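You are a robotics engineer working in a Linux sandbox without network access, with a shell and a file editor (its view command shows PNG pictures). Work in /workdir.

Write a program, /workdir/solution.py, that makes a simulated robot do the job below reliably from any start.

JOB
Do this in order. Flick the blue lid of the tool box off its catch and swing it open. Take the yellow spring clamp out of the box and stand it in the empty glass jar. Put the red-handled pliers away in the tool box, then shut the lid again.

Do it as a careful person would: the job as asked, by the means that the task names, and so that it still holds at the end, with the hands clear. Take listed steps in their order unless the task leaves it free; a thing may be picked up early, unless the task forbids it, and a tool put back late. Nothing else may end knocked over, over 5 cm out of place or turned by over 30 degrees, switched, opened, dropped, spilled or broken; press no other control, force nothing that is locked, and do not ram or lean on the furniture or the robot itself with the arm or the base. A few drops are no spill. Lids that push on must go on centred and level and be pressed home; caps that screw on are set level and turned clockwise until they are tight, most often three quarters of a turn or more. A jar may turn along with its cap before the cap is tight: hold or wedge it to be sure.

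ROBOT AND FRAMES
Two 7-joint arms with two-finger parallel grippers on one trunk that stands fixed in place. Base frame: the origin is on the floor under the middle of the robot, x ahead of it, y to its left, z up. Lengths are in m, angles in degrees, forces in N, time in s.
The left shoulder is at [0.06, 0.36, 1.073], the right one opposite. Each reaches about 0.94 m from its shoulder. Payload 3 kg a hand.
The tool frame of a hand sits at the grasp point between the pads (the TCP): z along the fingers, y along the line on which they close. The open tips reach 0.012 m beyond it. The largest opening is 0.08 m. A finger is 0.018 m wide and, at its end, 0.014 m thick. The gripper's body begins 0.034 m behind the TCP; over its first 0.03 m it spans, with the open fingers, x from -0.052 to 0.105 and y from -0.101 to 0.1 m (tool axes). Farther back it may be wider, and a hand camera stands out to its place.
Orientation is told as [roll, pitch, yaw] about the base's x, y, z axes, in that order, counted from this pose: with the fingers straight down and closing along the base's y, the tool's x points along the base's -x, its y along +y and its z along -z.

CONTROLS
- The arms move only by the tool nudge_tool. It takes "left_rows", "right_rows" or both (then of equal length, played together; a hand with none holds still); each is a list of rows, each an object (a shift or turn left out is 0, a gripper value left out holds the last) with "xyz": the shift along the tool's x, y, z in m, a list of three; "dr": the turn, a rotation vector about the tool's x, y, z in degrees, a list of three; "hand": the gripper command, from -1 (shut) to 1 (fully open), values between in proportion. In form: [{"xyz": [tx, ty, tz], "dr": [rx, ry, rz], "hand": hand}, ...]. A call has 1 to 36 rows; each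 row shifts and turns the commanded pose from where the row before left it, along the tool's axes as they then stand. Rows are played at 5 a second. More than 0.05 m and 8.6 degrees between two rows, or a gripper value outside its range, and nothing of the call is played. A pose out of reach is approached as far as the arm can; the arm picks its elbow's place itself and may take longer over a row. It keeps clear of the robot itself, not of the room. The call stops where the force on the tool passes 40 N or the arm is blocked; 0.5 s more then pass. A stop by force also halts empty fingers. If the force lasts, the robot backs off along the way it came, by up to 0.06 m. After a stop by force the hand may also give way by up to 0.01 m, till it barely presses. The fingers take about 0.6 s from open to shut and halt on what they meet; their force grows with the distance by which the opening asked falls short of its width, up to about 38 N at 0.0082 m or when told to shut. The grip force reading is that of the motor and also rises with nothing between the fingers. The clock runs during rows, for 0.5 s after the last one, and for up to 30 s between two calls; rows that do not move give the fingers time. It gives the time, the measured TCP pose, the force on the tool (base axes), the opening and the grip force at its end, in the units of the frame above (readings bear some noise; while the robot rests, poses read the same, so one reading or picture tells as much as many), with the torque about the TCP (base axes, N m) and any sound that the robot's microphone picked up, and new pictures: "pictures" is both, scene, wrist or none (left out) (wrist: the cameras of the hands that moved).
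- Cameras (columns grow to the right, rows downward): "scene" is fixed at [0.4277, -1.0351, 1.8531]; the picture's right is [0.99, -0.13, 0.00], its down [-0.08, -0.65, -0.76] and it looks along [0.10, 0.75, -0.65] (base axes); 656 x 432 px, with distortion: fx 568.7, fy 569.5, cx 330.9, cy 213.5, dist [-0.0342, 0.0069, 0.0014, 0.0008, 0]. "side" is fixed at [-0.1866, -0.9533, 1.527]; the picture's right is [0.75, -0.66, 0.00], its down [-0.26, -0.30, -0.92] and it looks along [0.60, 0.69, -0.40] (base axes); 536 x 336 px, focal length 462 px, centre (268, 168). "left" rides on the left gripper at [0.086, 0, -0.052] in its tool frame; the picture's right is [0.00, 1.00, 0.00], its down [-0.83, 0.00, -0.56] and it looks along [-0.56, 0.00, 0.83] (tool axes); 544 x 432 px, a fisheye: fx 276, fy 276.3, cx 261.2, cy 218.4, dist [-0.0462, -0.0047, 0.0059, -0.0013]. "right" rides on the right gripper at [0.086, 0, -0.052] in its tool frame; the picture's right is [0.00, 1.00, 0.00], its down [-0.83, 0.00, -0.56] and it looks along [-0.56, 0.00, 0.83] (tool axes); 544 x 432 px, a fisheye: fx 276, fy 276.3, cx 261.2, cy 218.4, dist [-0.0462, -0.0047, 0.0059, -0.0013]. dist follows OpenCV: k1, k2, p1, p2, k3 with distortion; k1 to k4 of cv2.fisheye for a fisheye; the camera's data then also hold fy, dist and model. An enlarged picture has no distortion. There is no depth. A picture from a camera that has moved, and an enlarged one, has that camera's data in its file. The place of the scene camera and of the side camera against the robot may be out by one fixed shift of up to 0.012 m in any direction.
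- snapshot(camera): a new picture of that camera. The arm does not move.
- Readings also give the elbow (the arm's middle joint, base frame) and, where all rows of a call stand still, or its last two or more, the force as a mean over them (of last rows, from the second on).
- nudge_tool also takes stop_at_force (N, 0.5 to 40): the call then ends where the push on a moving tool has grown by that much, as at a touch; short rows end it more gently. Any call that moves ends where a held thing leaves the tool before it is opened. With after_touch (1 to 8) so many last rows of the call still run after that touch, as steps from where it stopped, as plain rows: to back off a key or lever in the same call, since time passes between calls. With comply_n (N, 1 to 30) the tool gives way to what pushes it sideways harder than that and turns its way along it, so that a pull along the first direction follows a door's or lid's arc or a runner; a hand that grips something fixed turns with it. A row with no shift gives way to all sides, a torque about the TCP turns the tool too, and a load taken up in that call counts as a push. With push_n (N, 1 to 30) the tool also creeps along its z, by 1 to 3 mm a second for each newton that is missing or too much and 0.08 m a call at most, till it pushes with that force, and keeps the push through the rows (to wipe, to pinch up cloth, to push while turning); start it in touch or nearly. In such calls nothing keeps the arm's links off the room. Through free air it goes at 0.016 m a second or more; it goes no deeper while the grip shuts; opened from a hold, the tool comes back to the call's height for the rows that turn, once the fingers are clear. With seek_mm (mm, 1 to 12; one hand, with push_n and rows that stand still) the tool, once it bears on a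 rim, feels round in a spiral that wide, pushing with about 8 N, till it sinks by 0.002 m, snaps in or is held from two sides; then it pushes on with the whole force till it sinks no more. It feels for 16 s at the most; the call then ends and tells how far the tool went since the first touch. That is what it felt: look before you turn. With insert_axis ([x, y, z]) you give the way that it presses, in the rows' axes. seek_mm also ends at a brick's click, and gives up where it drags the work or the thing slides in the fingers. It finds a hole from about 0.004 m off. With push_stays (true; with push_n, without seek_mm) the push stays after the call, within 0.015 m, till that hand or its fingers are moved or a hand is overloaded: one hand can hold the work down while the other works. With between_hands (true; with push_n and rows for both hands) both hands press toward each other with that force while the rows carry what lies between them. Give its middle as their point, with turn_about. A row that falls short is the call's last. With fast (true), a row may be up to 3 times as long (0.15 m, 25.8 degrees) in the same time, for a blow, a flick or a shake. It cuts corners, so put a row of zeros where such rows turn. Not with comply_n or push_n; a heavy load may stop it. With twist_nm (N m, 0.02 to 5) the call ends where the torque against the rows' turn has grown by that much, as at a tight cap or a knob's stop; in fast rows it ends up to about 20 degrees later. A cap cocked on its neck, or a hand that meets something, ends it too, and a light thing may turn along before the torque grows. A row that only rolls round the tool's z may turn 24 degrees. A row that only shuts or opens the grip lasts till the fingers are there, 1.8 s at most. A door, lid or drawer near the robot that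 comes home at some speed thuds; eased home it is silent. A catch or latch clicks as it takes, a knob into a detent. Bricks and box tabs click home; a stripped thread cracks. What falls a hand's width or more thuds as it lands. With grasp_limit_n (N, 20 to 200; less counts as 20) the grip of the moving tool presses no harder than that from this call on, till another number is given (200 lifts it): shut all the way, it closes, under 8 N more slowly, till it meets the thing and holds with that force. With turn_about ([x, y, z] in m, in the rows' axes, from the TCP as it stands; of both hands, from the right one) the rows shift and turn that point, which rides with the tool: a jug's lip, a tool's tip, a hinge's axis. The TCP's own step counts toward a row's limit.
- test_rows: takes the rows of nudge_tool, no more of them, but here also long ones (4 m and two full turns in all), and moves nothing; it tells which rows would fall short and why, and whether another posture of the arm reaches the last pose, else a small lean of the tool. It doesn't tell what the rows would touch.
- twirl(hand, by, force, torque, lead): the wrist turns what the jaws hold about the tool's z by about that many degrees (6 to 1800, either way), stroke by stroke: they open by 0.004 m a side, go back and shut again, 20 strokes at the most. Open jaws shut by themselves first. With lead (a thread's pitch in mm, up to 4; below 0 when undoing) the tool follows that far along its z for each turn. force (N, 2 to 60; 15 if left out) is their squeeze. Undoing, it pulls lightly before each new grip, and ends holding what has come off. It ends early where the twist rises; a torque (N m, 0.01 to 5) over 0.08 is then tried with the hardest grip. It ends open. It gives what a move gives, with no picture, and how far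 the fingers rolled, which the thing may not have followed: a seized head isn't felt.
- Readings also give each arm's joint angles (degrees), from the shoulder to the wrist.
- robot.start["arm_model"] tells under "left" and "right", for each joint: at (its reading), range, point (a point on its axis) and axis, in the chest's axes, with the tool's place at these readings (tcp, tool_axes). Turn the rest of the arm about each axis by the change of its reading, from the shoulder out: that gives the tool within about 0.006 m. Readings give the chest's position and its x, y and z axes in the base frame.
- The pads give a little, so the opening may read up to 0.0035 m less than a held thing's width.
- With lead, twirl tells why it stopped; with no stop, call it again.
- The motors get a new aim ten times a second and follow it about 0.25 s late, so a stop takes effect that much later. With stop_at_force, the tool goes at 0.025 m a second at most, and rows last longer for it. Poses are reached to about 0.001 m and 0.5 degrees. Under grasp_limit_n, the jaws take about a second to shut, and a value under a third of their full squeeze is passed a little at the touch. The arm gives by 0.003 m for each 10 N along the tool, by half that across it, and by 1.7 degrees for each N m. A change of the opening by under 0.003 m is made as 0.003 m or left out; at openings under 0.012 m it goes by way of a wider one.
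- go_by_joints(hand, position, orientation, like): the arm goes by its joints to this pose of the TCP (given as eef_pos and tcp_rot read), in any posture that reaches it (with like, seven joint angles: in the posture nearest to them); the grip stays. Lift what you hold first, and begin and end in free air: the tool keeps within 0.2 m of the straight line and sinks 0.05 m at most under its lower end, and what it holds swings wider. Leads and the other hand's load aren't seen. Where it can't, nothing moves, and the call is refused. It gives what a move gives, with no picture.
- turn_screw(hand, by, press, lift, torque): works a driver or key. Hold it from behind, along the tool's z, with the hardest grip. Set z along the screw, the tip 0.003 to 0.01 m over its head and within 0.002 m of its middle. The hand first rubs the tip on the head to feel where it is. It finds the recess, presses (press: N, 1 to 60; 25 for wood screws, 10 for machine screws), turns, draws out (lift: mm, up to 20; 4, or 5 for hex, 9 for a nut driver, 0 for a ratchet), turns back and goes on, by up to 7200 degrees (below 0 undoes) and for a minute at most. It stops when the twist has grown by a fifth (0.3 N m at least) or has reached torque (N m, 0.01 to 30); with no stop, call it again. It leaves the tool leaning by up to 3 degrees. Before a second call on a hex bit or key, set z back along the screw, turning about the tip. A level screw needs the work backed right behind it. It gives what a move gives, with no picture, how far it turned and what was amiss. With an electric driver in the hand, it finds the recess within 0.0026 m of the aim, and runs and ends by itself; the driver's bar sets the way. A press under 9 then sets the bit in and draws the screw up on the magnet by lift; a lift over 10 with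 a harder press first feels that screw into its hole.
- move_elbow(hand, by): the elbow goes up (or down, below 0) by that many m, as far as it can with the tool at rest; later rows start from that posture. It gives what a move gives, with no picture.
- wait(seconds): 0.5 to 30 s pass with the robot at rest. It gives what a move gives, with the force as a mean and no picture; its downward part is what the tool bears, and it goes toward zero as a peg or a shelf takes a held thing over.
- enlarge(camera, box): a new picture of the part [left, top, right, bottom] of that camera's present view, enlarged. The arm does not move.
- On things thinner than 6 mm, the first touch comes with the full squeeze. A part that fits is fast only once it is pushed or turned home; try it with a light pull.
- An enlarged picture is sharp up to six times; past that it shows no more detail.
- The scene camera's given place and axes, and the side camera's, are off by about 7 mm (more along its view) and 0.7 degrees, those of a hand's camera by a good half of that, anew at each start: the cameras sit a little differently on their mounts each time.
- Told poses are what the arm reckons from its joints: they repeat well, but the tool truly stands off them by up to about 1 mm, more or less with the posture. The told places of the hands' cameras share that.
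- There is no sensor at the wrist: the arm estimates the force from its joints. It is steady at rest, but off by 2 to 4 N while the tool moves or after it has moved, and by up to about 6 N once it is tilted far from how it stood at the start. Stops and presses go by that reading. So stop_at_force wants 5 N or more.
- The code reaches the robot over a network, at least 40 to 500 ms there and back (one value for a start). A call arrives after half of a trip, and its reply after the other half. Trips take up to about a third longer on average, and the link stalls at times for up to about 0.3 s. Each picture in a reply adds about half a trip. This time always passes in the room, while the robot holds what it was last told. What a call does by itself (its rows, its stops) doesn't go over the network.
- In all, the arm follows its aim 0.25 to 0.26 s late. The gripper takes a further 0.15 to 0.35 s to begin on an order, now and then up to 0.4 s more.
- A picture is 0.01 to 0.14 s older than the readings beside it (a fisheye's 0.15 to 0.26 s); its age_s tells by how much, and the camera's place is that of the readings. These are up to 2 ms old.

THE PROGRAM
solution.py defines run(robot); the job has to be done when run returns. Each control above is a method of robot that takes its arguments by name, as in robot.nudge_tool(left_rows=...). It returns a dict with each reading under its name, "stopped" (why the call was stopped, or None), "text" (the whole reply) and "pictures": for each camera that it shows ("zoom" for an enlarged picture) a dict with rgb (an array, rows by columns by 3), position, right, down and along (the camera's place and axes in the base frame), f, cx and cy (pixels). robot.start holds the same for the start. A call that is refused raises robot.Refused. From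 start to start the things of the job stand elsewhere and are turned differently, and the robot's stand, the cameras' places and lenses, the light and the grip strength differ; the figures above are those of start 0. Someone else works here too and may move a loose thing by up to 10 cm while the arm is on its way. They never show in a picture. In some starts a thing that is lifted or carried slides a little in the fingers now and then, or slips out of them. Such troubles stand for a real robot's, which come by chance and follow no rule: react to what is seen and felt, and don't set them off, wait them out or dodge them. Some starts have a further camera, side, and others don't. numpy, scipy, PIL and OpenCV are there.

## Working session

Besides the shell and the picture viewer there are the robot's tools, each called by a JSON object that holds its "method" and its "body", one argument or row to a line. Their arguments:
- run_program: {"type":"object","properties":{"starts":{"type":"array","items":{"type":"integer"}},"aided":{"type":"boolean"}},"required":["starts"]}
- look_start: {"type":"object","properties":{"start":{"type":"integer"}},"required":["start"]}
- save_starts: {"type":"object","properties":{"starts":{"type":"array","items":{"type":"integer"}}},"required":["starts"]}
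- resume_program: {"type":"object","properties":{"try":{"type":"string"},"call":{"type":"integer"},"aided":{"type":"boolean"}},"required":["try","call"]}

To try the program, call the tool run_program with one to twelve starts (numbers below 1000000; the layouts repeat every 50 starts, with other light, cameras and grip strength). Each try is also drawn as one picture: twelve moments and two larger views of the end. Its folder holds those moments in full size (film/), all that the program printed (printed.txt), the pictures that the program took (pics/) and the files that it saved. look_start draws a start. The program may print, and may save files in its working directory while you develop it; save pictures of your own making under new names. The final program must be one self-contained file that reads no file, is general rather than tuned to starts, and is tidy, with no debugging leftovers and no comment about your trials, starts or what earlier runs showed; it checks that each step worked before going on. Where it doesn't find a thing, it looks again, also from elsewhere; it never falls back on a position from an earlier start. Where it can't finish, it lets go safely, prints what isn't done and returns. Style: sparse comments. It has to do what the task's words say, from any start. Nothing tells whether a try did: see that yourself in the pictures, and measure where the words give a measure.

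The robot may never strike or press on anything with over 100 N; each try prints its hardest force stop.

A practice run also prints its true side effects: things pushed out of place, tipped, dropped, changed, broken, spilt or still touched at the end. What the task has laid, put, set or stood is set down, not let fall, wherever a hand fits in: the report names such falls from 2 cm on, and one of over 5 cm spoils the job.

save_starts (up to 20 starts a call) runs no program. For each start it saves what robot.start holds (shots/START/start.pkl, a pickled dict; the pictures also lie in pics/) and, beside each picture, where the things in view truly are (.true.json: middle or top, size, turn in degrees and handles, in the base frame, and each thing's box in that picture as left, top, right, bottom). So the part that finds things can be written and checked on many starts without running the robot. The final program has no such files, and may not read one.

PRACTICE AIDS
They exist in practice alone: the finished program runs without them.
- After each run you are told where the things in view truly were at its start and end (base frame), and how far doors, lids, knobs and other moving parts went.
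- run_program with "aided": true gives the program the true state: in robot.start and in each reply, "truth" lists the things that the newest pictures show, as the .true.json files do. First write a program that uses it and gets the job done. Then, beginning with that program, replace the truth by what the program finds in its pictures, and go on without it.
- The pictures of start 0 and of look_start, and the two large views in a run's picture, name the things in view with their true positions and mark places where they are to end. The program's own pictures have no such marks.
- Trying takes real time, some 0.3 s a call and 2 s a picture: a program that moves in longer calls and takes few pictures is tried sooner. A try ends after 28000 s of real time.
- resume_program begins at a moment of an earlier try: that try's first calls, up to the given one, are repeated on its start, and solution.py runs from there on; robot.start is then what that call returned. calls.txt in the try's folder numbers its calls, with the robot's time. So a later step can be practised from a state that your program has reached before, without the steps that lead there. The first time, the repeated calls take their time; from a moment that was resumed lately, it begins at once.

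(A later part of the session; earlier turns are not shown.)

```bash
cd /workdir; ls; cmp solution.py /tmp/solution_v10.py && echo same; wc -l solution.py
```

```text
dev
pics
runs
shots
solution.py
src
start0
same
1644 solution.py
```

```bash
cd /workdir; sed -n 1,520p solution.py
```

```text
"""Open the tool box, stand its spring clamp in the jar, put the pliers in the box and shut it."""
import itertools
import warnings
from contextlib import contextmanager, suppress
from dataclasses import dataclass

import cv2
import numpy as np
from scipy.spatial.distance import cdist
from scipy.spatial.transform import Rotation

warnings.filterwarnings("ignore", message="Gimbal lock")

HANDS = ("right", "left")
UP = np.array([0.0, 0.0, 1.0])
FINGERS_DOWN = np.diag([-1.0, 1.0, -1.0])
FULL_OPENING = 0.08
TABLE_Z = 0.82


class Trouble(Exception):
    """A step that could not be done."""


class OutOfReach(Trouble):
    """No arm can go the way asked."""


# ---------------------------------------------------------------- geometry

def rot(axis, degrees):
    return Rotation.from_euler(axis, degrees, degrees=True).as_matrix()


def rotvec(degrees):
    return Rotation.from_rotvec(degrees, degrees=True).as_matrix()


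def turn_between(a, b):
    return Rotation.from_matrix(a.T @ b).as_rotvec(degrees=True)


def unit(v):
    return v / np.maximum(np.linalg.norm(v, axis=-1, keepdims=True), 1e-12)


def wrap(degrees):
    return (degrees + 180.0) % 360.0 - 180.0


def place(where, points):
    """Points of a thing that stands at where = (x, y, yaw), in the base frame; takes many wheres too."""
    where, points = np.asarray(where, float), np.asarray(points, float)
    x, y, yaw = (where[..., k].reshape(where.shape[:-1] + (1,) * (points.ndim - 1)) for k in range(3))
    cos, sin = np.cos(np.radians(yaw)), np.sin(np.radians(yaw))
    ahead, left, up = np.moveaxis(points, -1, 0)
    return np.stack(np.broadcast_arrays(x + cos * ahead - sin * left, y + sin * ahead + cos * left, up), -1)


def local(where, points):
    return (np.asarray(points, float) - [where[0], where[1], 0.0]) @ rot("z", where[2])


def pose_at(where, point, axes):
    return place(where, point), rot("z", where[2]) @ axes


def carried(pose, before, after):
    """The pose, moved along with a thing from one place to another."""
    return pose_at(after, local(before, pose[0]), rot("z", -before[2]) @ pose[1])


def shifted(pose, by):
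    return pose[0] + by, pose[1]


def backed(pose, distance):
    return shifted(pose, -distance * pose[1][:, 2])


def apart(a, b):
    """How far two poses are from each other, with a degree counted as 2 mm."""
    return np.linalg.norm(a[0] - b[0]) + 0.002 * np.linalg.norm(turn_between(a[1], b[1]))


def fill_in(poses, step, turn):
    """The way through the poses in small steps, less the first pose."""
    way = []
    for (start, before), (end, after) in itertools.pairwise(poses):
        swing = turn_between(before, after)
        count = int(max(np.linalg.norm(end - start) / step, np.linalg.norm(swing) / turn)) + 1
        way += [(start + (end - start) * k / count, before @ rotvec(swing * k / count)) for k in range(1, count + 1)]
    return way


def lattice(*axes):
    return np.stack(np.meshgrid(*axes, indexing="ij"), -1).reshape(-1, len(axes))


def at_height(spots, z):
    return np.pad(spots, ((0, 0), (0, 1)), constant_values=z)


def span(half, step):
    count = int(round(half / step))
    return np.arange(-count, count + 1) * step


# ---------------------------------------------------------------- pictures

GREY, BLUE, GREEN, YELLOW, RED = (1 / 3, 1 / 3, 1 / 3), (-1, 0, 1), (-1, 1, 0), (0.5, 0.5, -1), (1, -2, 1)


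class View:
    """A picture with its lens; mount corrects the camera's told place (shift, turn in its axes)."""

    def __init__(self, picture, mount=np.zeros(6)):
        self.rgb = np.asarray(picture["rgb"])
        u, _, v = np.linalg.svd(np.array([picture[k] for k in ("right", "down", "along")], float))
        self.position = np.array(picture["position"], float) + mount[:3] @ (u @ v)
        self.axes = rotvec(mount[3:]).T @ (u @ v)
        self.focal = np.array([picture["f"], picture.get("fy", picture["f"])], float)
        self.centre = np.array([picture["cx"], picture["cy"]], float)
        self.dist = np.array(picture.get("dist", np.zeros(5)), float)
        self.fisheye = picture.get("model") == "fisheye"
        self.log = np.log(cv2.GaussianBlur(self.rgb.astype(np.float32), (0, 0), 0.8) + 8)
        self.open = np.zeros(self.rgb.shape[:2], np.float32)
        self.open[3:-3, 3:-3] = 1
        if self.fisheye:
            rows, columns = np.indices(self.open.shape)
            self.open *= np.hypot(columns - self.centre[0], rows - self.centre[1]) < 0.96 * self.focal[0]

    def mask_gripper(self, pose, opening):
        def drawn(points):
            return self.project(pose[0] + np.array(points) @ pose[1].T).round().astype(np.int32)

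        for side in (-1, 1):
            tip = lattice([-0.01, 0.01], side * (opening / 2 + np.array([-0.002, 0.016])), [0.013, -0.005])
            root = lattice([-0.011, 0.011], side * (opening / 2 + np.array([0.005, 0.029])), [-0.02, -0.034])
            cv2.fillConvexPoly(self.open, cv2.convexHull(drawn(np.vstack([tip, root]))), 0)
        body = drawn(lattice([0.022], span(0.1, 0.01), [-0.034]))
        cv2.fillPoly(self.open, [np.vstack([body, [[body[-1, 0], 2000], [body[0, 0], 2000]]]).astype(np.int32)], 0)

    def pixels(self, rays):
        k = self.dist
        if self.fisheye:
            side = np.hypot(rays[..., 0], rays[..., 1]) + 1e-12
            angle = np.arctan2(side, rays[..., 2])
            a2 = np.minimum(angle * angle, 2.0)
            scale = angle * (1 + a2 * (k[0] + a2 * (k[1] + a2 * (k[2] + a2 * k[3])))) / side
            return rays[..., :2] * scale[..., None] * self.focal + self.centre
        flat = rays[..., :2] / np.maximum(rays[..., 2:], 1e-3)
        r2 = np.minimum((flat * flat).sum(-1, keepdims=True), 2.0)
        return flat * (1 + r2 * (k[0] + r2 * k[1])) * self.focal + self.centre

    def project(self, points):
        return self.pixels((np.asarray(points, float) - self.position) @ self.axes.T)

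    def shows(self, uv):
        return sample(self.open, uv) > 0.5

    def contrast(self, red, green, blue):
        return self.log @ np.array([red, green, blue], np.float32)


def sample(image, uv):
    flat = np.ascontiguousarray(uv, np.float32).reshape(-1, 2)
    padded = np.pad(flat, ((0, -len(flat) % 256), (0, 0))).reshape(-1, 256, 2)
    values = cv2.remap(image, padded, None, cv2.INTER_LINEAR).reshape(-1, *image.shape[2:])
    return values[:len(flat)].reshape(uv.shape[:-1] + image.shape[2:])


def best_fit(score, trials, steps, rounds=4):
    """The best of the trials, refined on ever finer lattices, and its score."""
    for k in range(rounds + 1):
        values = np.concatenate([score(part) for part in np.array_split(trials, len(trials) // 4000 + 1)])
        best = trials[values.argmax()]
        trials = best + lattice(*[span(2, 1) * step / 2 ** (k + 1) for step in steps])
    return best, values.max()


def edge(start, end, high_side, count):
    """Points along an edge, each with a neighbour along it and one on its high side."""
    start, end = np.array(start, float), np.array(end, float)
    points = start + np.outer((np.arange(count) + 0.5) / count, end - start)
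    return np.stack([points, points + 0.001 * unit(end - start), points + 0.001 * np.array(high_side)], 1)


def outline(corners, z, count):
    """Edges from corner to corner (x, y), with the high side on the right."""
    corners = at_height(np.array(corners), z)
    return np.concatenate([edge(a, b, np.cross(unit(b - a), UP), count) for a, b in itertools.pairwise(corners)])


def both_sides(*edges):
    edges = np.concatenate(edges)
    return np.concatenate([edges, edges * [1, -1, 1]])


def edge_normals(uv):
    along = unit(uv[..., 1, :] - uv[..., 0, :])
    normal = np.stack([-along[..., 1], along[..., 0]], -1)
    return normal * np.sign(((uv[..., 2, :] - uv[..., 0, :]) * normal).sum(-1, keepdims=True))


def edge_steps(image, uv, reach):
    normal = edge_normals(uv)
    return sample(image, uv[..., 0, :] + reach * normal) - sample(image, uv[..., 0, :] - reach * normal)


def fit_edges(view, tint, pixels_of, guess, sigma, reaches, least, either=False):
    """Adjusts the parameters till the edges lie on steps of their tint in the picture.

    Returns them with the share of the edge points in sight that agree."""
    x, sigma = np.array(guess, float), np.array(sigma, float)
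    agree = 0.0
    for reach in reaches:
        uv = pixels_of(x)
        at, normal = uv[:, 0], edge_normals(uv)
        ok = view.shows(at)
        if ok.sum() < 10:
            return x, 0.0
        offsets = span(reach + 2.5, 0.5)
        across = at[:, None] + offsets[:, None] * normal[:, None]
        profile = (sample(view.log, across) * np.reshape(tint, (-1, 1, 3))).sum(-1)
        answer = profile[:, 8:-2] - profile[:, 2:-8]
        answer = np.where(np.reshape(either, (-1, 1)), np.abs(answer), answer)
        offsets = offsets[5:-5]
        best = (answer * np.exp(-0.5 * (offsets / reach) ** 2))[:, 1:-1].argmax(1) + 1
        before, peak, after = (answer[np.arange(len(at)), best + d] for d in (-1, 0, 1))
        miss = offsets[best] + np.clip(0.25 * (after - before) / np.maximum(2 * peak - before - after, 1e-6), -1, 1)
        trust = ok * np.clip(peak / least - 0.5, 0, 1)
        slope = np.stack([((pixels_of(x + 0.01 * d)[:, 0] - at) * normal).sum(-1) * 100 for d in np.diag(sigma)], 1)
        step = np.zeros(len(x))
        for scale in (reach, reach / 2, max(reach / 4, 0.7), max(reach / 4, 0.7)):
            weight = trust / (1 + ((miss - slope @ step) / scale) ** 2) ** 2 / 2
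            step = np.linalg.solve(slope.T * weight @ slope + np.eye(len(x)),
                                   slope.T @ (weight * miss) - (x - guess) / sigma)
        x += step * sigma
        agree = ((np.abs(miss - slope @ step) < 1.5) & (trust > 0.3)).sum() / ok.sum()
    return x, agree


# ---------------------------------------------------------------- hand cameras

CAMERA_PLACE = np.array([0.0864, 0.0, -0.0517])
CAMERA_AXES = np.array([[0.0, 1.0, 0.0], [-0.827, 0.0, -0.5622], [-0.5622, 0.0, 0.827]])


def finger_edges(opening):
    """Edges of the fingers in the tool frame, and which of them may be lighter on either side."""
    y = opening / 2
    pad = both_sides(edge([0.0088, y + 0.0092, -0.004], [0.0088, y + 0.0092, 0.0098], [0, 1, 0], 14),
                     edge([0.0075, y + 0.008, -0.0046], [-0.008, y + 0.008, -0.0046], [0, 1, 0], 12))
    rim = both_sides(edge([0.0088, y + 0.0144, -0.004], [0.0088, y + 0.0144, 0.0098], [0, 1, 0], 6),
                     edge([0.0088, y + 0.001, 0.0108], [0.0088, y + 0.0135, 0.0108], [0, 0, 1], 8),
                     edge([-0.0088, y + 0.001, -0.0046], [-0.0088, y + 0.007, -0.0046], [0, 0, 1], 4),
                     edge([0.0088, y + 0.0166, -0.0062], [0.0088, y + 0.0258, -0.0195], [0, 1, 0], 6))
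    return np.concatenate([pad, rim]), np.arange(len(pad) + len(rim)) >= len(pad)


def find_mount(picture, opening):
    """How a hand camera sits off its told place, from where it sees its own fingers."""
    view = View(picture)
    edges, either = finger_edges(opening)
    rays = (edges - CAMERA_PLACE) @ CAMERA_AXES.T
    shifts = lattice(span(0.0091, 0.0007), span(0.0091, 0.0007), span(0.013, 0.001))
    steps = edge_steps(view.contrast(*GREY), view.pixels(rays[::2] - shifts[:, None, None]), 2.0)
    score = np.clip(np.where(either[::2], np.abs(steps), steps), -0.3, 0.3).mean(1)
    guess = np.append(shifts[score.argmax()], 0.0)
    x, agree = fit_edges(view, GREY, lambda x: view.pixels((rays - x[:3]) @ rot("z", x[3])), guess,
                         [0.003, 0.003, 0.003, 0.4], (4, 3, 2, 2), 0.08, either=either)
    return np.array([*x[:3], 0.0, 0.0, x[3]]), agree


# ---------------------------------------------------------------- the box
# Its frame: x from the catch to the hinge, origin on the floor under its middle.

HINGE = np.array([0.106, 0.0, 0.944])
TAB = np.array([-0.2125, 0.0, 0.006])
BOX_FLOOR, BOX_RIM, WIDE_OPEN = 0.824, 0.943, 105.0

PLATE_EDGES = both_sides(edge([-0.215, 0.0904, 0.004], [-0.215, 0.0904, 0.019], [0, -1, 0], 6),
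                         edge([-0.215, 0.1313, 0.004], [-0.215, 0.1313, 0.019], [0, 1, 0], 6),
                         edge([-0.214, 0.097, 0.023], [-0.214, 0.127, 0.023], [0, 0, 1], 8))
PLATE_FEET = both_sides(edge([-0.214, 0.097, -0.0129], [-0.214, 0.127, -0.0129], [0, 0, -1], 8))
SEAM_EDGES = both_sides(edge([-0.21, 0.04, 0.0004], [-0.21, 0.086, 0.0004], [0, 0, 1], 8))
SKIRT_EDGES = both_sides(edge([-0.19, 0.1963, 0.0014], [-0.02, 0.1963, 0.0014], [0, -1, 0], 8))
BACK_EDGES = both_sides(edge([-0.001, 0.0, 0], [-0.001, 0.18, 0], [-1, 0, 0], 10))
RIM_EDGES = both_sides(edge([-0.085, 0.1974, BOX_RIM], [0.085, 0.1974, BOX_RIM], [0, -1, 0], 12),
                       edge([-0.1036, 0.0, BOX_RIM], [-0.1036, 0.08, BOX_RIM], [1, 0, 0], 8),
                       edge([-0.1036, 0.15, BOX_RIM], [-0.1036, 0.18, BOX_RIM], [1, 0, 0], 4))
NO_EDGES = np.zeros((0, 3, 3))
FROM_FRONT = (NO_EDGES, np.concatenate([PLATE_EDGES, SEAM_EDGES]))
FROM_ABOVE = (RIM_EDGES, np.concatenate([SKIRT_EDGES, BACK_EDGES]))
OVER_OPEN_LID = (NO_EDGES, np.concatenate([PLATE_EDGES, PLATE_FEET, SKIRT_EDGES]))


def on_lid(points, angle):
    return HINGE + np.asarray(points) @ rot("y", angle).T


def find_shut_box(views):
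    """Roughly where the box stands, from the blue of its lid."""
    inner = lattice(span(0.088, 0.022), span(0.18, 0.03), [0.975])
    inner = inner[(np.abs(inner[:, :2]) > [0.08, 0.17]).any(1)]
    outer = inner * [0.116 / 0.088, 0.21 / 0.18, 1]
    masks = [cv2.GaussianBlur(np.clip(view.contrast(*BLUE) * 3, 0, 1), (0, 0), 1.5) for view in views]

    def score(trials):
        total = 0
        for view, mask in zip(views, masks):
            uv_in, uv_out = view.project(place(trials, inner)), view.project(place(trials, outer))
            total = total + ((sample(mask, uv_in) - sample(mask, uv_out)) * view.shows(uv_in)).mean(1)
        return total / len(views)

    trials = lattice(0.55 + span(0.35, 0.025), span(0.8, 0.025), span(90, 15))
    trials = trials[np.abs(np.degrees(np.arctan2(trials[:, 1], trials[:, 0])) - trials[:, 2]) < 45]
    return best_fit(score, trials, [0.025, 0.025, 15])


def fit_box(view, where, angle, edges, reach):
    """The box's place and its lid's angle, and how well the picture agrees."""
    blue = cv2.GaussianBlur(view.contrast(*BLUE), (0, 0), 3)

    def pixels_of(places, lid):
        return view.project(place(places, np.concatenate([edges[0], on_lid(edges[1], lid)])))

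    def score(trials):
        uv = pixels_of(trials, angle)
        return (np.clip(edge_steps(blue, uv, 7.0), -0.4, 0.4) * view.shows(uv[..., 0, :])).mean(1)

    def refined(guess):
        x, agree = fit_edges(view, BLUE, lambda x: pixels_of(x[:3], x[3]), [*guess, angle],
                             [0.01, 0.01, 3, 0.4 if len(edges[0]) else 3], (16, 12, 8, 5, 3, 3), 0.15)
        lid = pixels_of(x[:3], x[3])[len(edges[0]):]
        inside = lid[:, 0] + 8 * edge_normals(lid)
        shown = view.shows(inside)
        is_blue = ((sample(blue, inside) > 0.13) & shown).sum() > max(shown.sum() / 2, 8)
        return x[:3], x[3], agree * is_blue

    step = 0.004 if reach < 0.05 else 0.007
    trials = where + lattice(span(reach, step), span(reach, step), span(200 * reach, 2))
    rough, _ = best_fit(score, trials, [step, step, 2], 2)
    return max(refined(where), refined(rough), key=lambda fit: fit[2])


# ---------------------------------------------------------------- the jar

JAR_RIM, JAR_FLOOR = 0.932, 0.828


def ring(radius, z, count):
    turn = np.linspace(0, 2 * np.pi, count, endpoint=False)
    return np.stack([radius * np.cos(turn), radius * np.sin(turn), np.full(count, z)], -1)


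JAR_RINGS = np.vstack([ring(0.032, 0.931, 36), ring(0.0335, 0.922, 24), ring(0.039, 0.824, 24)])


def find_jar(view, trials, step, in_sight=70):
    """The best of these places for the jar, from the thin green rings at its neck and foot."""
    size = 0.003 * view.focal[0] / np.linalg.norm([*trials.mean(0), JAR_RIM] - view.position)
    green = cv2.GaussianBlur(view.contrast(*GREEN), (0, 0), max(0.4 * size, 0.5))
    disc = cv2.getStructuringElement(cv2.MORPH_ELLIPSE, (2 * int(3 * size) + 3,) * 2)
    lines = np.minimum(cv2.morphologyEx(green, cv2.MORPH_TOPHAT, disc), 0.2)
    lines -= cv2.GaussianBlur(lines, (0, 0), 2 * size)

    def score(trials):
        uv = view.project(JAR_RINGS + at_height(trials, 0)[:, None])
        shown = view.shows(uv)
        return (sample(lines, uv) * shown).sum(1) / np.maximum(shown.sum(1), in_sight)

    return best_fit(score, trials, [step, step], 3)


def jar_has_moved(view, jar):
    """Whether a close picture should show some of the jar's neck at this place, and doesn't."""
    if view.shows(view.project(JAR_RINGS + [*jar, 0])).sum() < 16:
        return False
    spot, match = find_jar(view, jar + lattice(span(0.016, 0.002), span(0.016, 0.002)), 0.002, 16)
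    return match < 0.025 or np.linalg.norm(spot - jar) > 0.008


# ---------------------------------------------------------------- the pliers and the clamp
# Their frames: x toward the jaws, origin where the fingers take them.

def red(view):
    return (np.minimum(view.contrast(*RED), view.contrast(1, -1, 0)) - 0.24) / 0.22


def yellow(view):
    return (view.contrast(-1, 2, -1) - 0.25) / 0.3


@dataclass(eq=False)
class Tool:
    """How one half of a tool looks (points on its coloured parts, plain ones beside them, edges) and how it is held.

    The widths are the least, the largest good and the largest opening of a grip on it.
    A push is a place for the fingertips (x, y), the way it works (None on top of the tool) and its cost."""
    name: str
    colour: object
    tint: tuple
    coloured: np.ndarray
    plain: np.ndarray
    coloured_edges: list
    grey_edges: list
    pivot: float
    splays: tuple
    squeezed: float
    thickness: float
    closing: tuple
    widths: tuple
    pushes: list
    balls: list

    def marks(self, splay=0.0):
        """The coloured and the plain points of both halves, with each handle swung out by that angle."""
        pivot = np.array([self.pivot, 0, 0])
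        halves = ((points - pivot) @ rot("z", splay) + pivot for points in (self.coloured, self.plain))
        return [np.vstack([half, half * [1, -1, 1]]) for half in halves]


def stripe(path, count, aside=(0.0,)):
    x = np.linspace(path[0][0], path[-1][0], count)
    y = np.interp(x, *np.transpose(path))
    return np.vstack([np.stack([x, y + shift, 0 * x], -1) for shift in aside])


HANDLE = [(-0.086, 0.02), (-0.035, 0.019), (0.009, 0.013)]
PLIERS = Tool(
    "pliers", red, RED, coloured=stripe(HANDLE, 12),
    plain=np.vstack([stripe(HANDLE, 12, (-0.0115, 0.0115)), [[-0.093, 0.02, 0.008], [0.017, 0.012, 0.005]] * 3]),
    coloured_edges=[outline([(-0.082, 0.0258), (-0.05, 0.0266), (-0.022, 0.0256)], 0.002, 6),
                    outline([(0.005, 0.006), (-0.005, 0.0072), (-0.025, 0.0115), (-0.05, 0.0134),
                             (-0.082, 0.0132)], 0.002, 4),
                    outline([(-0.0875, 0.016), (-0.0875, 0.023)], 0.007, 6)],
    grey_edges=[outline([(0.036, 0.0118), (0.066, 0.012), (0.083, 0.0062)], 0.002, 6),
                outline([(0.0835, 0.005), (0.0835, 0.001)], 0.002, 4),
                outline([(0.06, 0.0004), (0.083, 0.0005)], 0.003, 6),
                outline([(0.016, 0.0052), (0.026, 0.003)], 0, 3)],
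    pivot=0.043, splays=(0, 2, 4, 6, 8, 10, 12, 14, 16), squeezed=0.6, thickness=0.016,
    closing=(0.0,), widths=(0.039, 0.0487, 0.053),
    pushes=[(-0.045, 0, 90, 0), (-0.045, 0, -90, 0), (-0.045, 0, 0, 1), (0.01, 0.04, -90, 1), (0.01, -0.04, 90, 1),
            (0.05, 0.032, -90, 2), (0.05, -0.032, 90, 2), (0.043, 0, None, 6), (0.07, 0, None, 7)],
    balls=[[0.076, 0, 0, 0.008], [0.04, 0, 0, 0.012], [-0.084, 0.02, 0, 0.008], [-0.084, -0.02, 0, 0.008]])
SLEEVE, PAD = [(-0.04, 0.04), (0.002, 0.035)], [(0.091, 0.004), (0.105, 0.004)]
CLAMP = Tool(
    "clamp", yellow, YELLOW, coloured=np.vstack([stripe(SLEEVE, 6), stripe(PAD, 4)]),
    plain=np.vstack([stripe(SLEEVE, 6, (-0.0105, 0.0105)), stripe(PAD, 4, (0.008,)),
                     [[0.112, 0.004, 0], [0.083, 0.004, 0], [0.015, 0.034, 0], [-0.052, 0.041, 0]] * 2]),
    coloured_edges=[outline([(0.107, 0.0102), (0.107, 0.0068)], 0.0112, 5),
                    outline([(0.0884, 0.0062), (0.0884, 0.0095)], -0.0112, 5),
                    outline([(0.091, 0.0106), (0.105, 0.0113)], 0.0112, 6),
                    outline([(-0.0453, 0.0325), (-0.0453, 0.037)], 0.0068, 6),
                    outline([(-0.037, 0.0416), (-0.022, 0.0409)], 0.0056, 6)],
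    grey_edges=[outline([(0.01, 0.0313), (0.03, 0.0296), (0.05, 0.0295), (0.066, 0.0298), (0.078, 0.0288),
                         (0.087, 0.0265), (0.094, 0.0236)], 0, 4),
                outline([(-0.034, 0.0254), (-0.015, 0.0201), (0.005, 0.0158), (0.022, 0.0132)], 0, 4),
                outline([(0.057, 0.0133), (0.07, 0.0142), (0.081, 0.0131)], 0, 3),
                outline(ring(0.0066, 0, 16)[:9, :2] + [0.04, 0], 0.0104, 1)],
    pivot=0.042, splays=(0,), squeezed=4.3, thickness=0.023,
    closing=(0.076, 0.0725, 0.069), widths=(0.061, 0.075, 0.075),
    pushes=[(-0.015, 0, 90, 1), (-0.015, 0, -90, 1), (-0.015, 0, 0, 0), (0.04, 0.049, -90, 0), (0.04, -0.049, 90, 0),
            (0.126, 0, 180, 2), (-0.064, 0.036, 0, 2), (-0.064, -0.036, 0, 2), (0.042, 0, None, 6)],
    balls=[[0.098, 0, 0, 0.012], [0.07, 0.016, 0, 0.012], [0.07, -0.016, 0, 0.012]])
CLAMP_TIP = np.array([0.108, 0.0, 0.0])
STANDING = np.array([[0.0, 0.0, -1.0], [0.0, -1.0, 0.0], [-1.0, 0.0, 0.0]])


def colour_mask(view, colour, distance):
    blur = max(0.0012 * view.focal[0] / distance, 0.6)
    return cv2.GaussianBlur(np.clip(colour(view), 0, 1), (0, 0), blur)


def mark_score(view, mask, coloured, plain, in_sight=1.0):
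    """How well the points match the mask, with the worse half of the tool counting more."""
    def share(points):
        uv = view.project(points).reshape(len(points), 2, -1, 2)
        colour = sample(mask, uv)
        return colour.mean(-1) / np.maximum(np.maximum(sample(view.open, uv), colour).mean(-1), in_sight)

    match = share(coloured) - share(plain)
    return (match.mean(1) + match.min(1)) / 2


def find_lying(view, tool, floor, spots, yaw=None):
    """Where the tool lies flat on this floor over one of the spots, and how well it matches.

    If its yaw is about known, half of the tool may be out of sight."""
    z = floor + 0.6 * tool.thickness
    mask = colour_mask(view, tool.colour, view.position[2] - z)
    uv = view.project(at_height(spots, z))
    hits = spots[(sample(mask, uv) > 0.4) & view.shows(uv)]
    hits = at_height(hits[::len(hits) // 200 + 1], 0.0)
    yaws, in_sight = (np.arange(0, 360, 8.0), 1.0) if yaw is None else (yaw + span(16, 8.0), 0.5)
    found = None, 0.0
    for splay in tool.splays if len(hits) else ():
        coloured, plain = (points + z * UP for points in tool.marks(splay))
        offsets = place(np.outer(yaws, UP), coloured[1:len(coloured) // 2:4])
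        offsets[..., 2] = -yaws[:, None]
        fit = best_fit(lambda trials: mark_score(view, mask, place(trials, coloured), place(trials, plain), in_sight),
                       (hits[:, None, None] - offsets).reshape(-1, 3), [0.006, 0.006, 6])
        found = max(found, fit, key=lambda option: option[1])
        if found[1] > 0.85:
            break
    return found


def find_held(view, tool, pose, guess):
    """Roughly how the tool sits in the hand (its origin and axes in the tool frame), and how well it matches."""
    mask = colour_mask(view, tool.colour, 0.11)
    coloured, plain = tool.marks(-tool.squeezed)

    def seats(trials):
        axes = guess[1] @ Rotation.from_euler("YZ", trials[:, :2], degrees=True).as_matrix()
        return guess[0] + trials[:, 2:3] * axes[..., 0] + trials[:, 3:] * axes[..., 2], axes

    def score(trials):
```

{"method": "run_program", "body": {
  "starts": [7020,7021,7022,7023,7024,7025,7027]
}}

```text
start 7020: the program ran to its end; ended at 209 s after 103 calls; force stops 0; side effects: none; picture: runs/067_start7020/film.png
truly, at the start (base frame, m): tool box lid middle [0.679, 0.0, 0.987], turned to -0.0 degrees (shut 0.0, open 105.0); preserving jar middle [0.615, -0.432, 0.876], turned -164.0 degrees; pliers middle [0.65, 0.416, 0.828], turned 66.0 degrees; cheese safe right door middle [0.439, 0.57, 1.3], turned to 0.0 degrees (shut 0.0, open 95.0)
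truly, at the end (base frame, m): tool box lid middle [0.679, 0.002, 0.987], turned to -0.0 degrees (shut 0.0, open 105.0); spring clamp middle [0.625, -0.453, 0.904], turned -52.0 degrees; preserving jar middle [0.613, -0.436, 0.876], turned -162.0 degrees; pliers middle [0.678, -0.001, 0.832], turned -41.0 degrees; cheese safe right door middle [0.439, 0.57, 1.3], turned to 0.0 degrees (shut 0.0, open 95.0); cheese safe left door middle [0.141, 0.57, 1.3], turned to 0.0 degrees (shut 0.0, open 95.0)
truly, parts that move: tool box lid turns from 0 (shut) to 105 (open) degrees: -0 at the start, -0 to 105 on the way, -0 at the end; cheese safe right door turns from 0 (shut) to 95 (open) degrees: 0 at the start, 0 to 0 on the way, 0 at the end; jam table spoon drawer slides from 0 (shut) to 352 (open) mm: 0 at the start, 0 to 0 on the way, 0 at the end; left hot plate heat dial turns from 210 (shut) to 0 (open) degrees: 210 at the start, 210 to 210 on the way, 210 at the end; jam table lid drawer slides from 0 (shut) to 352 (open) mm: 0 at the start, 0 to 0 on the way, 0 at the end; cheese safe left door turns from 0 (shut) to 95 (open) degrees: 0 at the start, 0 to 0 on the way, 0 at the end; raisins tin lid turns from 0 (shut) to 105 (open) degrees: -0 at the start, -0 to -0 on the way, -0 at the end; vanilla tin lid turns from 0 (shut) to 105 (open) degrees: -0 at the start, -0 to -0 on the way, -0 at the end
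Done.

start 7021: the program ran to its end; ended at 255 s after 119 calls; force stops 0; side effects: none; picture: runs/067_start7021/film.png
truly, at the start (base frame, m): tool box lid middle [0.679, 0.0, 0.987], turned to -0.0 degrees (shut 0.0, open 105.0); preserving jar middle [0.605, -0.367, 0.876], turned -67.0 degrees; pliers middle [0.61, 0.373, 0.828], turned 84.0 degrees; cheese safe right door middle [0.439, 0.57, 1.3], turned to 0.0 degrees (shut 0.0, open 95.0)
truly, at the end (base frame, m): tool box lid middle [0.68, 0.001, 0.987], turned to -0.0 degrees (shut 0.0, open 105.0); spring clamp middle [0.619, -0.381, 0.904], turned -24.0 degrees; preserving jar middle [0.605, -0.367, 0.876], turned -67.0 degrees; pliers middle [0.679, -0.002, 0.832], turned -34.0 degrees; tool box top [0.681, 0.001, 0.824], turned -90.0 degrees; cheese safe right door middle [0.439, 0.57, 1.3], turned to 0.0 degrees (shut 0.0, open 95.0); wheel of hard cheese middle [0.26, 0.69, 1.096], turned -180.0 degrees; cheese safe left door middle [0.141, 0.57, 1.3], turned to 0.0 degrees (shut 0.0, open 95.0)
truly, parts that move: tool box lid turns from 0 (shut) to 105 (open) degrees: -0 at the start, -0 to 105 on the way, -0 at the end; cheese safe right door turns from 0 (shut) to 95 (open) degrees: 0 at the start, 0 to 0 on the way, 0 at the end; jam table spoon drawer slides from 0 (shut) to 352 (open) mm: 0 at the start, 0 to 0 on the way, 0 at the end; left hot plate heat dial turns from 210 (shut) to 0 (open) degrees: 210 at the start, 210 to 210 on the way, 210 at the end; jam table lid drawer slides from 0 (shut) to 352 (open) mm: 0 at the start, 0 to 0 on the way, 0 at the end; raisins tin lid turns from 0 (shut) to 105 (open) degrees: -0 at the start, -0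 to -0 on the way, -0 at the end; vanilla tin lid turns from 0 (shut) to 105 (open) degrees: -0 at the start, -0 to -0 on the way, -0 at the end; poppy tin lid turns from 0 (shut) to 105 (open) degrees: -0 at the start, -0 to -0 on the way, -0 at the end
Trying to put the pliers in the box: the pliers slipped out of the fingers.
Done.

start 7022: the program ran to its end; ended at 217 s after 96 calls; force stops 0; side effects: none; picture: runs/067_start7022/film.png
truly, at the start (base frame, m): tool box lid middle [0.729, 0.05, 0.987], turned to -0.0 degrees (shut 0.0, open 105.0); preserving jar middle [0.61, -0.425, 0.876], turned -122.0 degrees; pliers middle [0.642, 0.454, 0.828], turned -81.0 degrees; cheese safe right door middle [0.489, 0.62, 1.3], turned to 0.0 degrees (shut 0.0, open 95.0)
truly, at the end (base frame, m): tool box lid middle [0.73, 0.05, 0.987], turned to -0.0 degrees (shut 0.0, open 105.0); spring clamp middle [0.62, -0.444, 0.905], turned -69.0 degrees; preserving jar middle [0.61, -0.426, 0.876], turned -121.0 degrees; cheese safe left door middle [0.191, 0.62, 1.3], turned to 0.0 degrees (shut 0.0, open 95.0); cheese safe right door middle [0.489, 0.62, 1.3], turned to 0.0 degrees (shut 0.0, open 95.0); wheel of hard cheese middle [0.31, 0.74, 1.096], turned -180.0 degrees
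truly, parts that move: tool box lid turns from 0 (shut) to 105 (open) degrees: -0 at the start, -0 to 104.5 on the way, -0 at the end; cheese safe right door turns from 0 (shut) to 95 (open) degrees: 0 at the start, 0 to 0 on the way, 0 at the end; cheese safe left door turns from 0 (shut) to 95 (open) degrees: 0 at the start, 0 to 0 on the way, 0 at the end; left hot plate heat dial turns from 210 (shut) to 0 (open) degrees: 210 at the start, 210 to 210 on the way, 210 at the end; raisins tin lid turns from 0 (shut) to 105 (open) degrees: -0 at the start, -0 to -0 on the way, -0 at the end; vanilla tin lid turns from 0 (shut) to 105 (open) degrees: -0 at the start, -0 to -0 on the way, -0 at the end; poppy tin lid turns from 0 (shut) to 105 (open) degrees: -0 at the start, -0 to -0 on the way, -0 at the end; right hot plate heat dial turns from 210 (shut) to 0 (open) degrees: 210 at the start, 210 to 210 on the way, 210 at the end
Done.

start 7023: the program ran to its end; ended at 209 s after 107 calls; force stops 0; side effects: none; picture: runs/067_start7023/film.png
truly, at the start (base frame, m): tool box lid middle [0.679, 0.05, 0.987], turned to -0.0 degrees (shut 0.0, open 105.0); preserving jar middle [0.62, -0.423, 0.876], turned -91.0 degrees; pliers middle [0.57, 0.5, 0.828], turned -105.0 degrees; cheese safe right door middle [0.439, 0.62, 1.3], turned to 0.0 degrees (shut 0.0, open 95.0)
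truly, at the end (base frame, m): tool box lid middle [0.681, 0.048, 0.987], turned to -0.0 degrees (shut 0.0, open 105.0); spring clamp middle [0.625, -0.444, 0.905], turned -68.0 degrees; preserving jar middle [0.62, -0.424, 0.876], turned -91.0 degrees; pliers middle [0.681, 0.042, 0.832], turned -42.0 degrees; cheese safe right door middle [0.439, 0.62, 1.3], turned to 0.0 degrees (shut 0.0, open 95.0); cheese safe left door middle [0.141, 0.62, 1.3], turned to 0.0 degrees (shut 0.0, open 95.0)
truly, parts that move: tool box lid turns from 0 (shut) to 105 (open) degrees: -0 at the start, -0 to 103.7 on the way, -0 at the end; cheese safe right door turns from 0 (shut) to 95 (open) degrees: 0 at the start, 0 to 0 on the way, 0 at the end; cheese safe left door turns from 0 (shut) to 95 (open) degrees: 0 at the start, 0 to 0 on the way, 0 at the end; jam table spoon drawer slides from 0 (shut) to 352 (open) mm: 0 at the start, 0 to 0 on the way, 0 at the end; left hot plate heat dial turns from 210 (shut) to 0 (open) degrees: 210 at the start, 210 to 210 on the way, 210 at the end; jam table lid drawer slides from 0 (shut) to 352 (open) mm: 0 at the start, 0 to 0 on the way, 0 at the end; raisins tin lid turns from 0 (shut) to 105 (open) degrees: -0 at the start, -0 to -0 on the way, -0 at the end; vanilla tin lid turns from 0 (shut) to 105 (open) degrees: -0 at the start, -0 to -0 on the way, -0 at the end
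Done.

start 7024: the program ran to its end; ended at 292 s after 152 calls; force stops 0; side effects: none; picture: runs/067_start7024/film.png
truly, at the start (base frame, m): tool box lid middle [0.579, 0.0, 0.987], turned to -0.0 degrees (shut 0.0, open 105.0); preserving jar middle [0.468, -0.394, 0.876], turned 132.0 degrees; pliers middle [0.541, 0.487, 0.828], turned 66.0 degrees; cheese safe right door middle [0.339, 0.57, 1.3], turned to 0.0 degrees (shut 0.0, open 95.0); cinnamon tin middle [0.99, 0.238, 1.357], turned -93.0 degrees; slow cooker lid middle [0.863, 0.09, 1.025], turned -90.0 degrees; cinnamon tin lid middle [0.989, 0.238, 1.42], turned to -0.0 degrees (shut 0.0, open 105.0); salt tin middle [0.99, 0.362, 1.357], turned -94.0 degrees
truly, at the end (base frame, m): tool box lid middle [0.581, -0.001, 0.987], turned to -0.0 degrees (shut 0.0, open 105.0); spring clamp middle [0.486, -0.406, 0.904], turned -30.0 degrees; preserving jar middle [0.468, -0.394, 0.876], turned 132.0 degrees; pliers middle [0.589, -0.012, 0.832], turned -41.0 degrees; tool box top [0.582, -0.001, 0.824], turned -90.0 degrees; cheese safe right door middle [0.339, 0.57, 1.3], turned to 0.0 degrees (shut 0.0, open 95.0); 500 g brass weight middle [0.68, 0.452, 0.847], turned -90.0 degrees; 200 g brass weight middle [0.68, 0.514, 0.84], turned -90.0 degrees; balance weights pan middle [0.85, 0.452, 0.931], turned to -0.0 degrees (shut -9.0, open 9.0); 100 g brass weight middle [0.68, 0.576, 0.836], turned -90.0 degrees
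truly, parts that move: tool box lid turns from 0 (shut) to 105 (open) degrees: -0 at the start, -0 to 105 on the way, -0 at the end; cheese safe right door turns from 0 (shut) to 95 (open) degrees: 0 at the start, 0 to 0 on the way, 0 at the end; cinnamon tin lid turns from 0 (shut) to 105 (open) degrees: -0 at the start, -0 to -0 on the way, -0 at the end; balance weights pan turns from -9 (shut) to 9 (open) degrees: -0 at the start, -0 to -0 on the way, -0 at the end; jam table spoon drawer slides from 0 (shut) to 352 (open) mm: 0 at the start, 0 to 0 on the way, 0 at the end; left hot plate heat dial turns from 210 (shut) to 0 (open) degrees: 210 at the start, 210 to 210 on the way, 210 at the end; jam table lid drawer slides from 0 (shut) to 352 (open) mm: 0 at the start, 0 to 0 on the way, 0 at the end; raisins tin lid turns from 0 (shut) to 105 (open) degrees: -0 at the start, -0 to -0 on the way, -0 at the end
Trying to put the pliers in the box: the pliers slipped out of the fingers.
Trying to put the pliers in the box: the pliers slipped out of the fingers.
Trying to put the pliers in the box: the pliers slipped out of the fingers.
Trying to put the pliers in the box: the pliers slipped out of the fingers.
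Done.

start 7025: the program ran to its end; ended at 464 s after 216 calls; force stops 0; side effects: pliers on the floor; picture: runs/067_start7025/film.png
truly, at the start (base frame, m): tool box lid middle [0.679, 0.0, 0.987], turned to -0.0 degrees (shut 0.0, open 105.0); preserving jar middle [0.55, -0.485, 0.876], turned 1.0 degrees; pliers middle [0.613, 0.523, 0.828], turned 96.0 degrees; cheese safe right door middle [0.439, 0.57, 1.3], turned to 0.0 degrees (shut 0.0, open 95.0)
truly, at the end (base frame, m): tool box lid middle [0.842, 0.001, 1.037], turned to 105.0 degrees (shut 0.0, open 105.0); spring clamp middle [0.55, -0.508, 0.906], turned -114.0 degrees; preserving jar middle [0.547, -0.488, 0.876], turned 5.0 degrees; pliers middle [0.472, 0.181, 0.008], turned -154.0 degrees; tool box top [0.668, -0.001, 0.824], turned -89.0 degrees; cheese safe right door middle [0.439, 0.57, 1.3], turned to 0.0 degrees (shut 0.0, open 95.0); cheese safe left door middle [0.141, 0.57, 1.3], turned to 0.0 degrees (shut 0.0, open 95.0); wheel of hard cheese middle [0.26, 0.69, 1.096], turned -180.0 degrees
truly, parts that move: tool box lid turns from 0 (shut) to 105 (open) degrees: -0 at the start, -0 to 105 on the way, 105 at the end; cheese safe right door turns from 0 (shut) to 95 (open) degrees: 0 at the start, 0 to 0 on the way, 0 at the end; left hot plate heat dial turns from 210 (shut) to 0 (open) degrees: 210 at the start, 210 to 210 on the way, 210 at the end; raisins tin lid turns from 0 (shut) to 105 (open) degrees: -0 at the start, -0 to -0 on the way, -0 at the end; vanilla tin lid turns from 0 (shut) to 105 (open) degrees: -0 at the start, -0 to -0 on the way, -0 at the end; poppy tin lid turns from 0 (shut) to 105 (open) degrees: -0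 at the start, -0 to -0 on the way, -0 at the end; slow cooker heat dial turns from 210 (shut) to 0 (open) degrees: 210 at the start, 210 to 210 on the way, 210 at the end; right hot plate heat dial turns from 210 (shut) to 0 (open) degrees: 210 at the start, 210 to 210 on the way, 210 at the end
Trying to put the pliers in the box: the pliers slipped out of the fingers.
Trying to put the pliers in the box: the pliers cannot be found.
Trying to put the pliers in the box: the pliers cannot be found.
Trying to put the pliers in the box: the pliers cannot be found.
Trying to put the pliers in the box: the pliers cannot be found.
Trying to put the pliers in the box: the pliers cannot be found.
Trying to put the pliers in the box: the pliers cannot be found.
Trying to put the pliers in the box: the pliers cannot be found.
Trying to put the pliers in the box: the pliers cannot be found.
Trying to put the pliers in the box: the pliers cannot be found.
Not done: put the pliers in the box, shut the lid.

start 7027: the program ran to its end; ended at 194 s after 101 calls; force stops 0; side effects: none; picture: runs/067_start7027/film.png
truly, at the start (base frame, m): tool box lid middle [0.679, 0.0, 0.987], turned to -0.0 degrees (shut 0.0, open 105.0); preserving jar middle [0.592, -0.41, 0.876], turned -92.0 degrees; pliers middle [0.55, 0.325, 0.828], turned 93.0 degrees; cheese safe right door middle [0.439, 0.57, 1.3], turned to 0.0 degrees (shut 0.0, open 95.0)
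truly, at the end (base frame, m): tool box lid middle [0.679, 0.001, 0.987], turned to -0.0 degrees (shut 0.0, open 105.0); spring clamp middle [0.576, -0.423, 0.905], turned -149.0 degrees; preserving jar middle [0.592, -0.41, 0.876], turned -91.0 degrees; pliers middle [0.686, -0.007, 0.832], turned 43.0 degrees; cheese safe right door middle [0.439, 0.57, 1.3], turned to 0.0 degrees (shut 0.0, open 95.0)
truly, parts that move: tool box lid turns from 0 (shut) to 105 (open) degrees: -0 at the start, -0 to 105 on the way, -0 at the end; cheese safe right door turns from 0 (shut) to 95 (open) degrees: 0 at the start, 0 to 0 on the way, 0 at the end; cheese safe left door turns from 0 (shut) to 95 (open) degrees: 0 at the start, 0 to 0 on the way, 0 at the end; jam table spoon drawer slides from 0 (shut) to 352 (open) mm: 0 at the start, 0 to 0 on the way, 0 at the end; left hot plate heat dial turns from 210 (shut) to 0 (open) degrees: 210 at the start, 210 to 210 on the way, 210 at the end; jam table lid drawer slides from 0 (shut) to 352 (open) mm: 0 at the start, 0 to 0 on the way, 0 at the end; raisins tin lid turns from 0 (shut) to 105 (open) degrees: -0 at the start, -0 to -0 on the way, -0 at the end; vanilla tin lid turns from 0 (shut) to 105 (open) degrees: -0 at the start, -0 to -0 on the way, -0 at the end
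Done.
```

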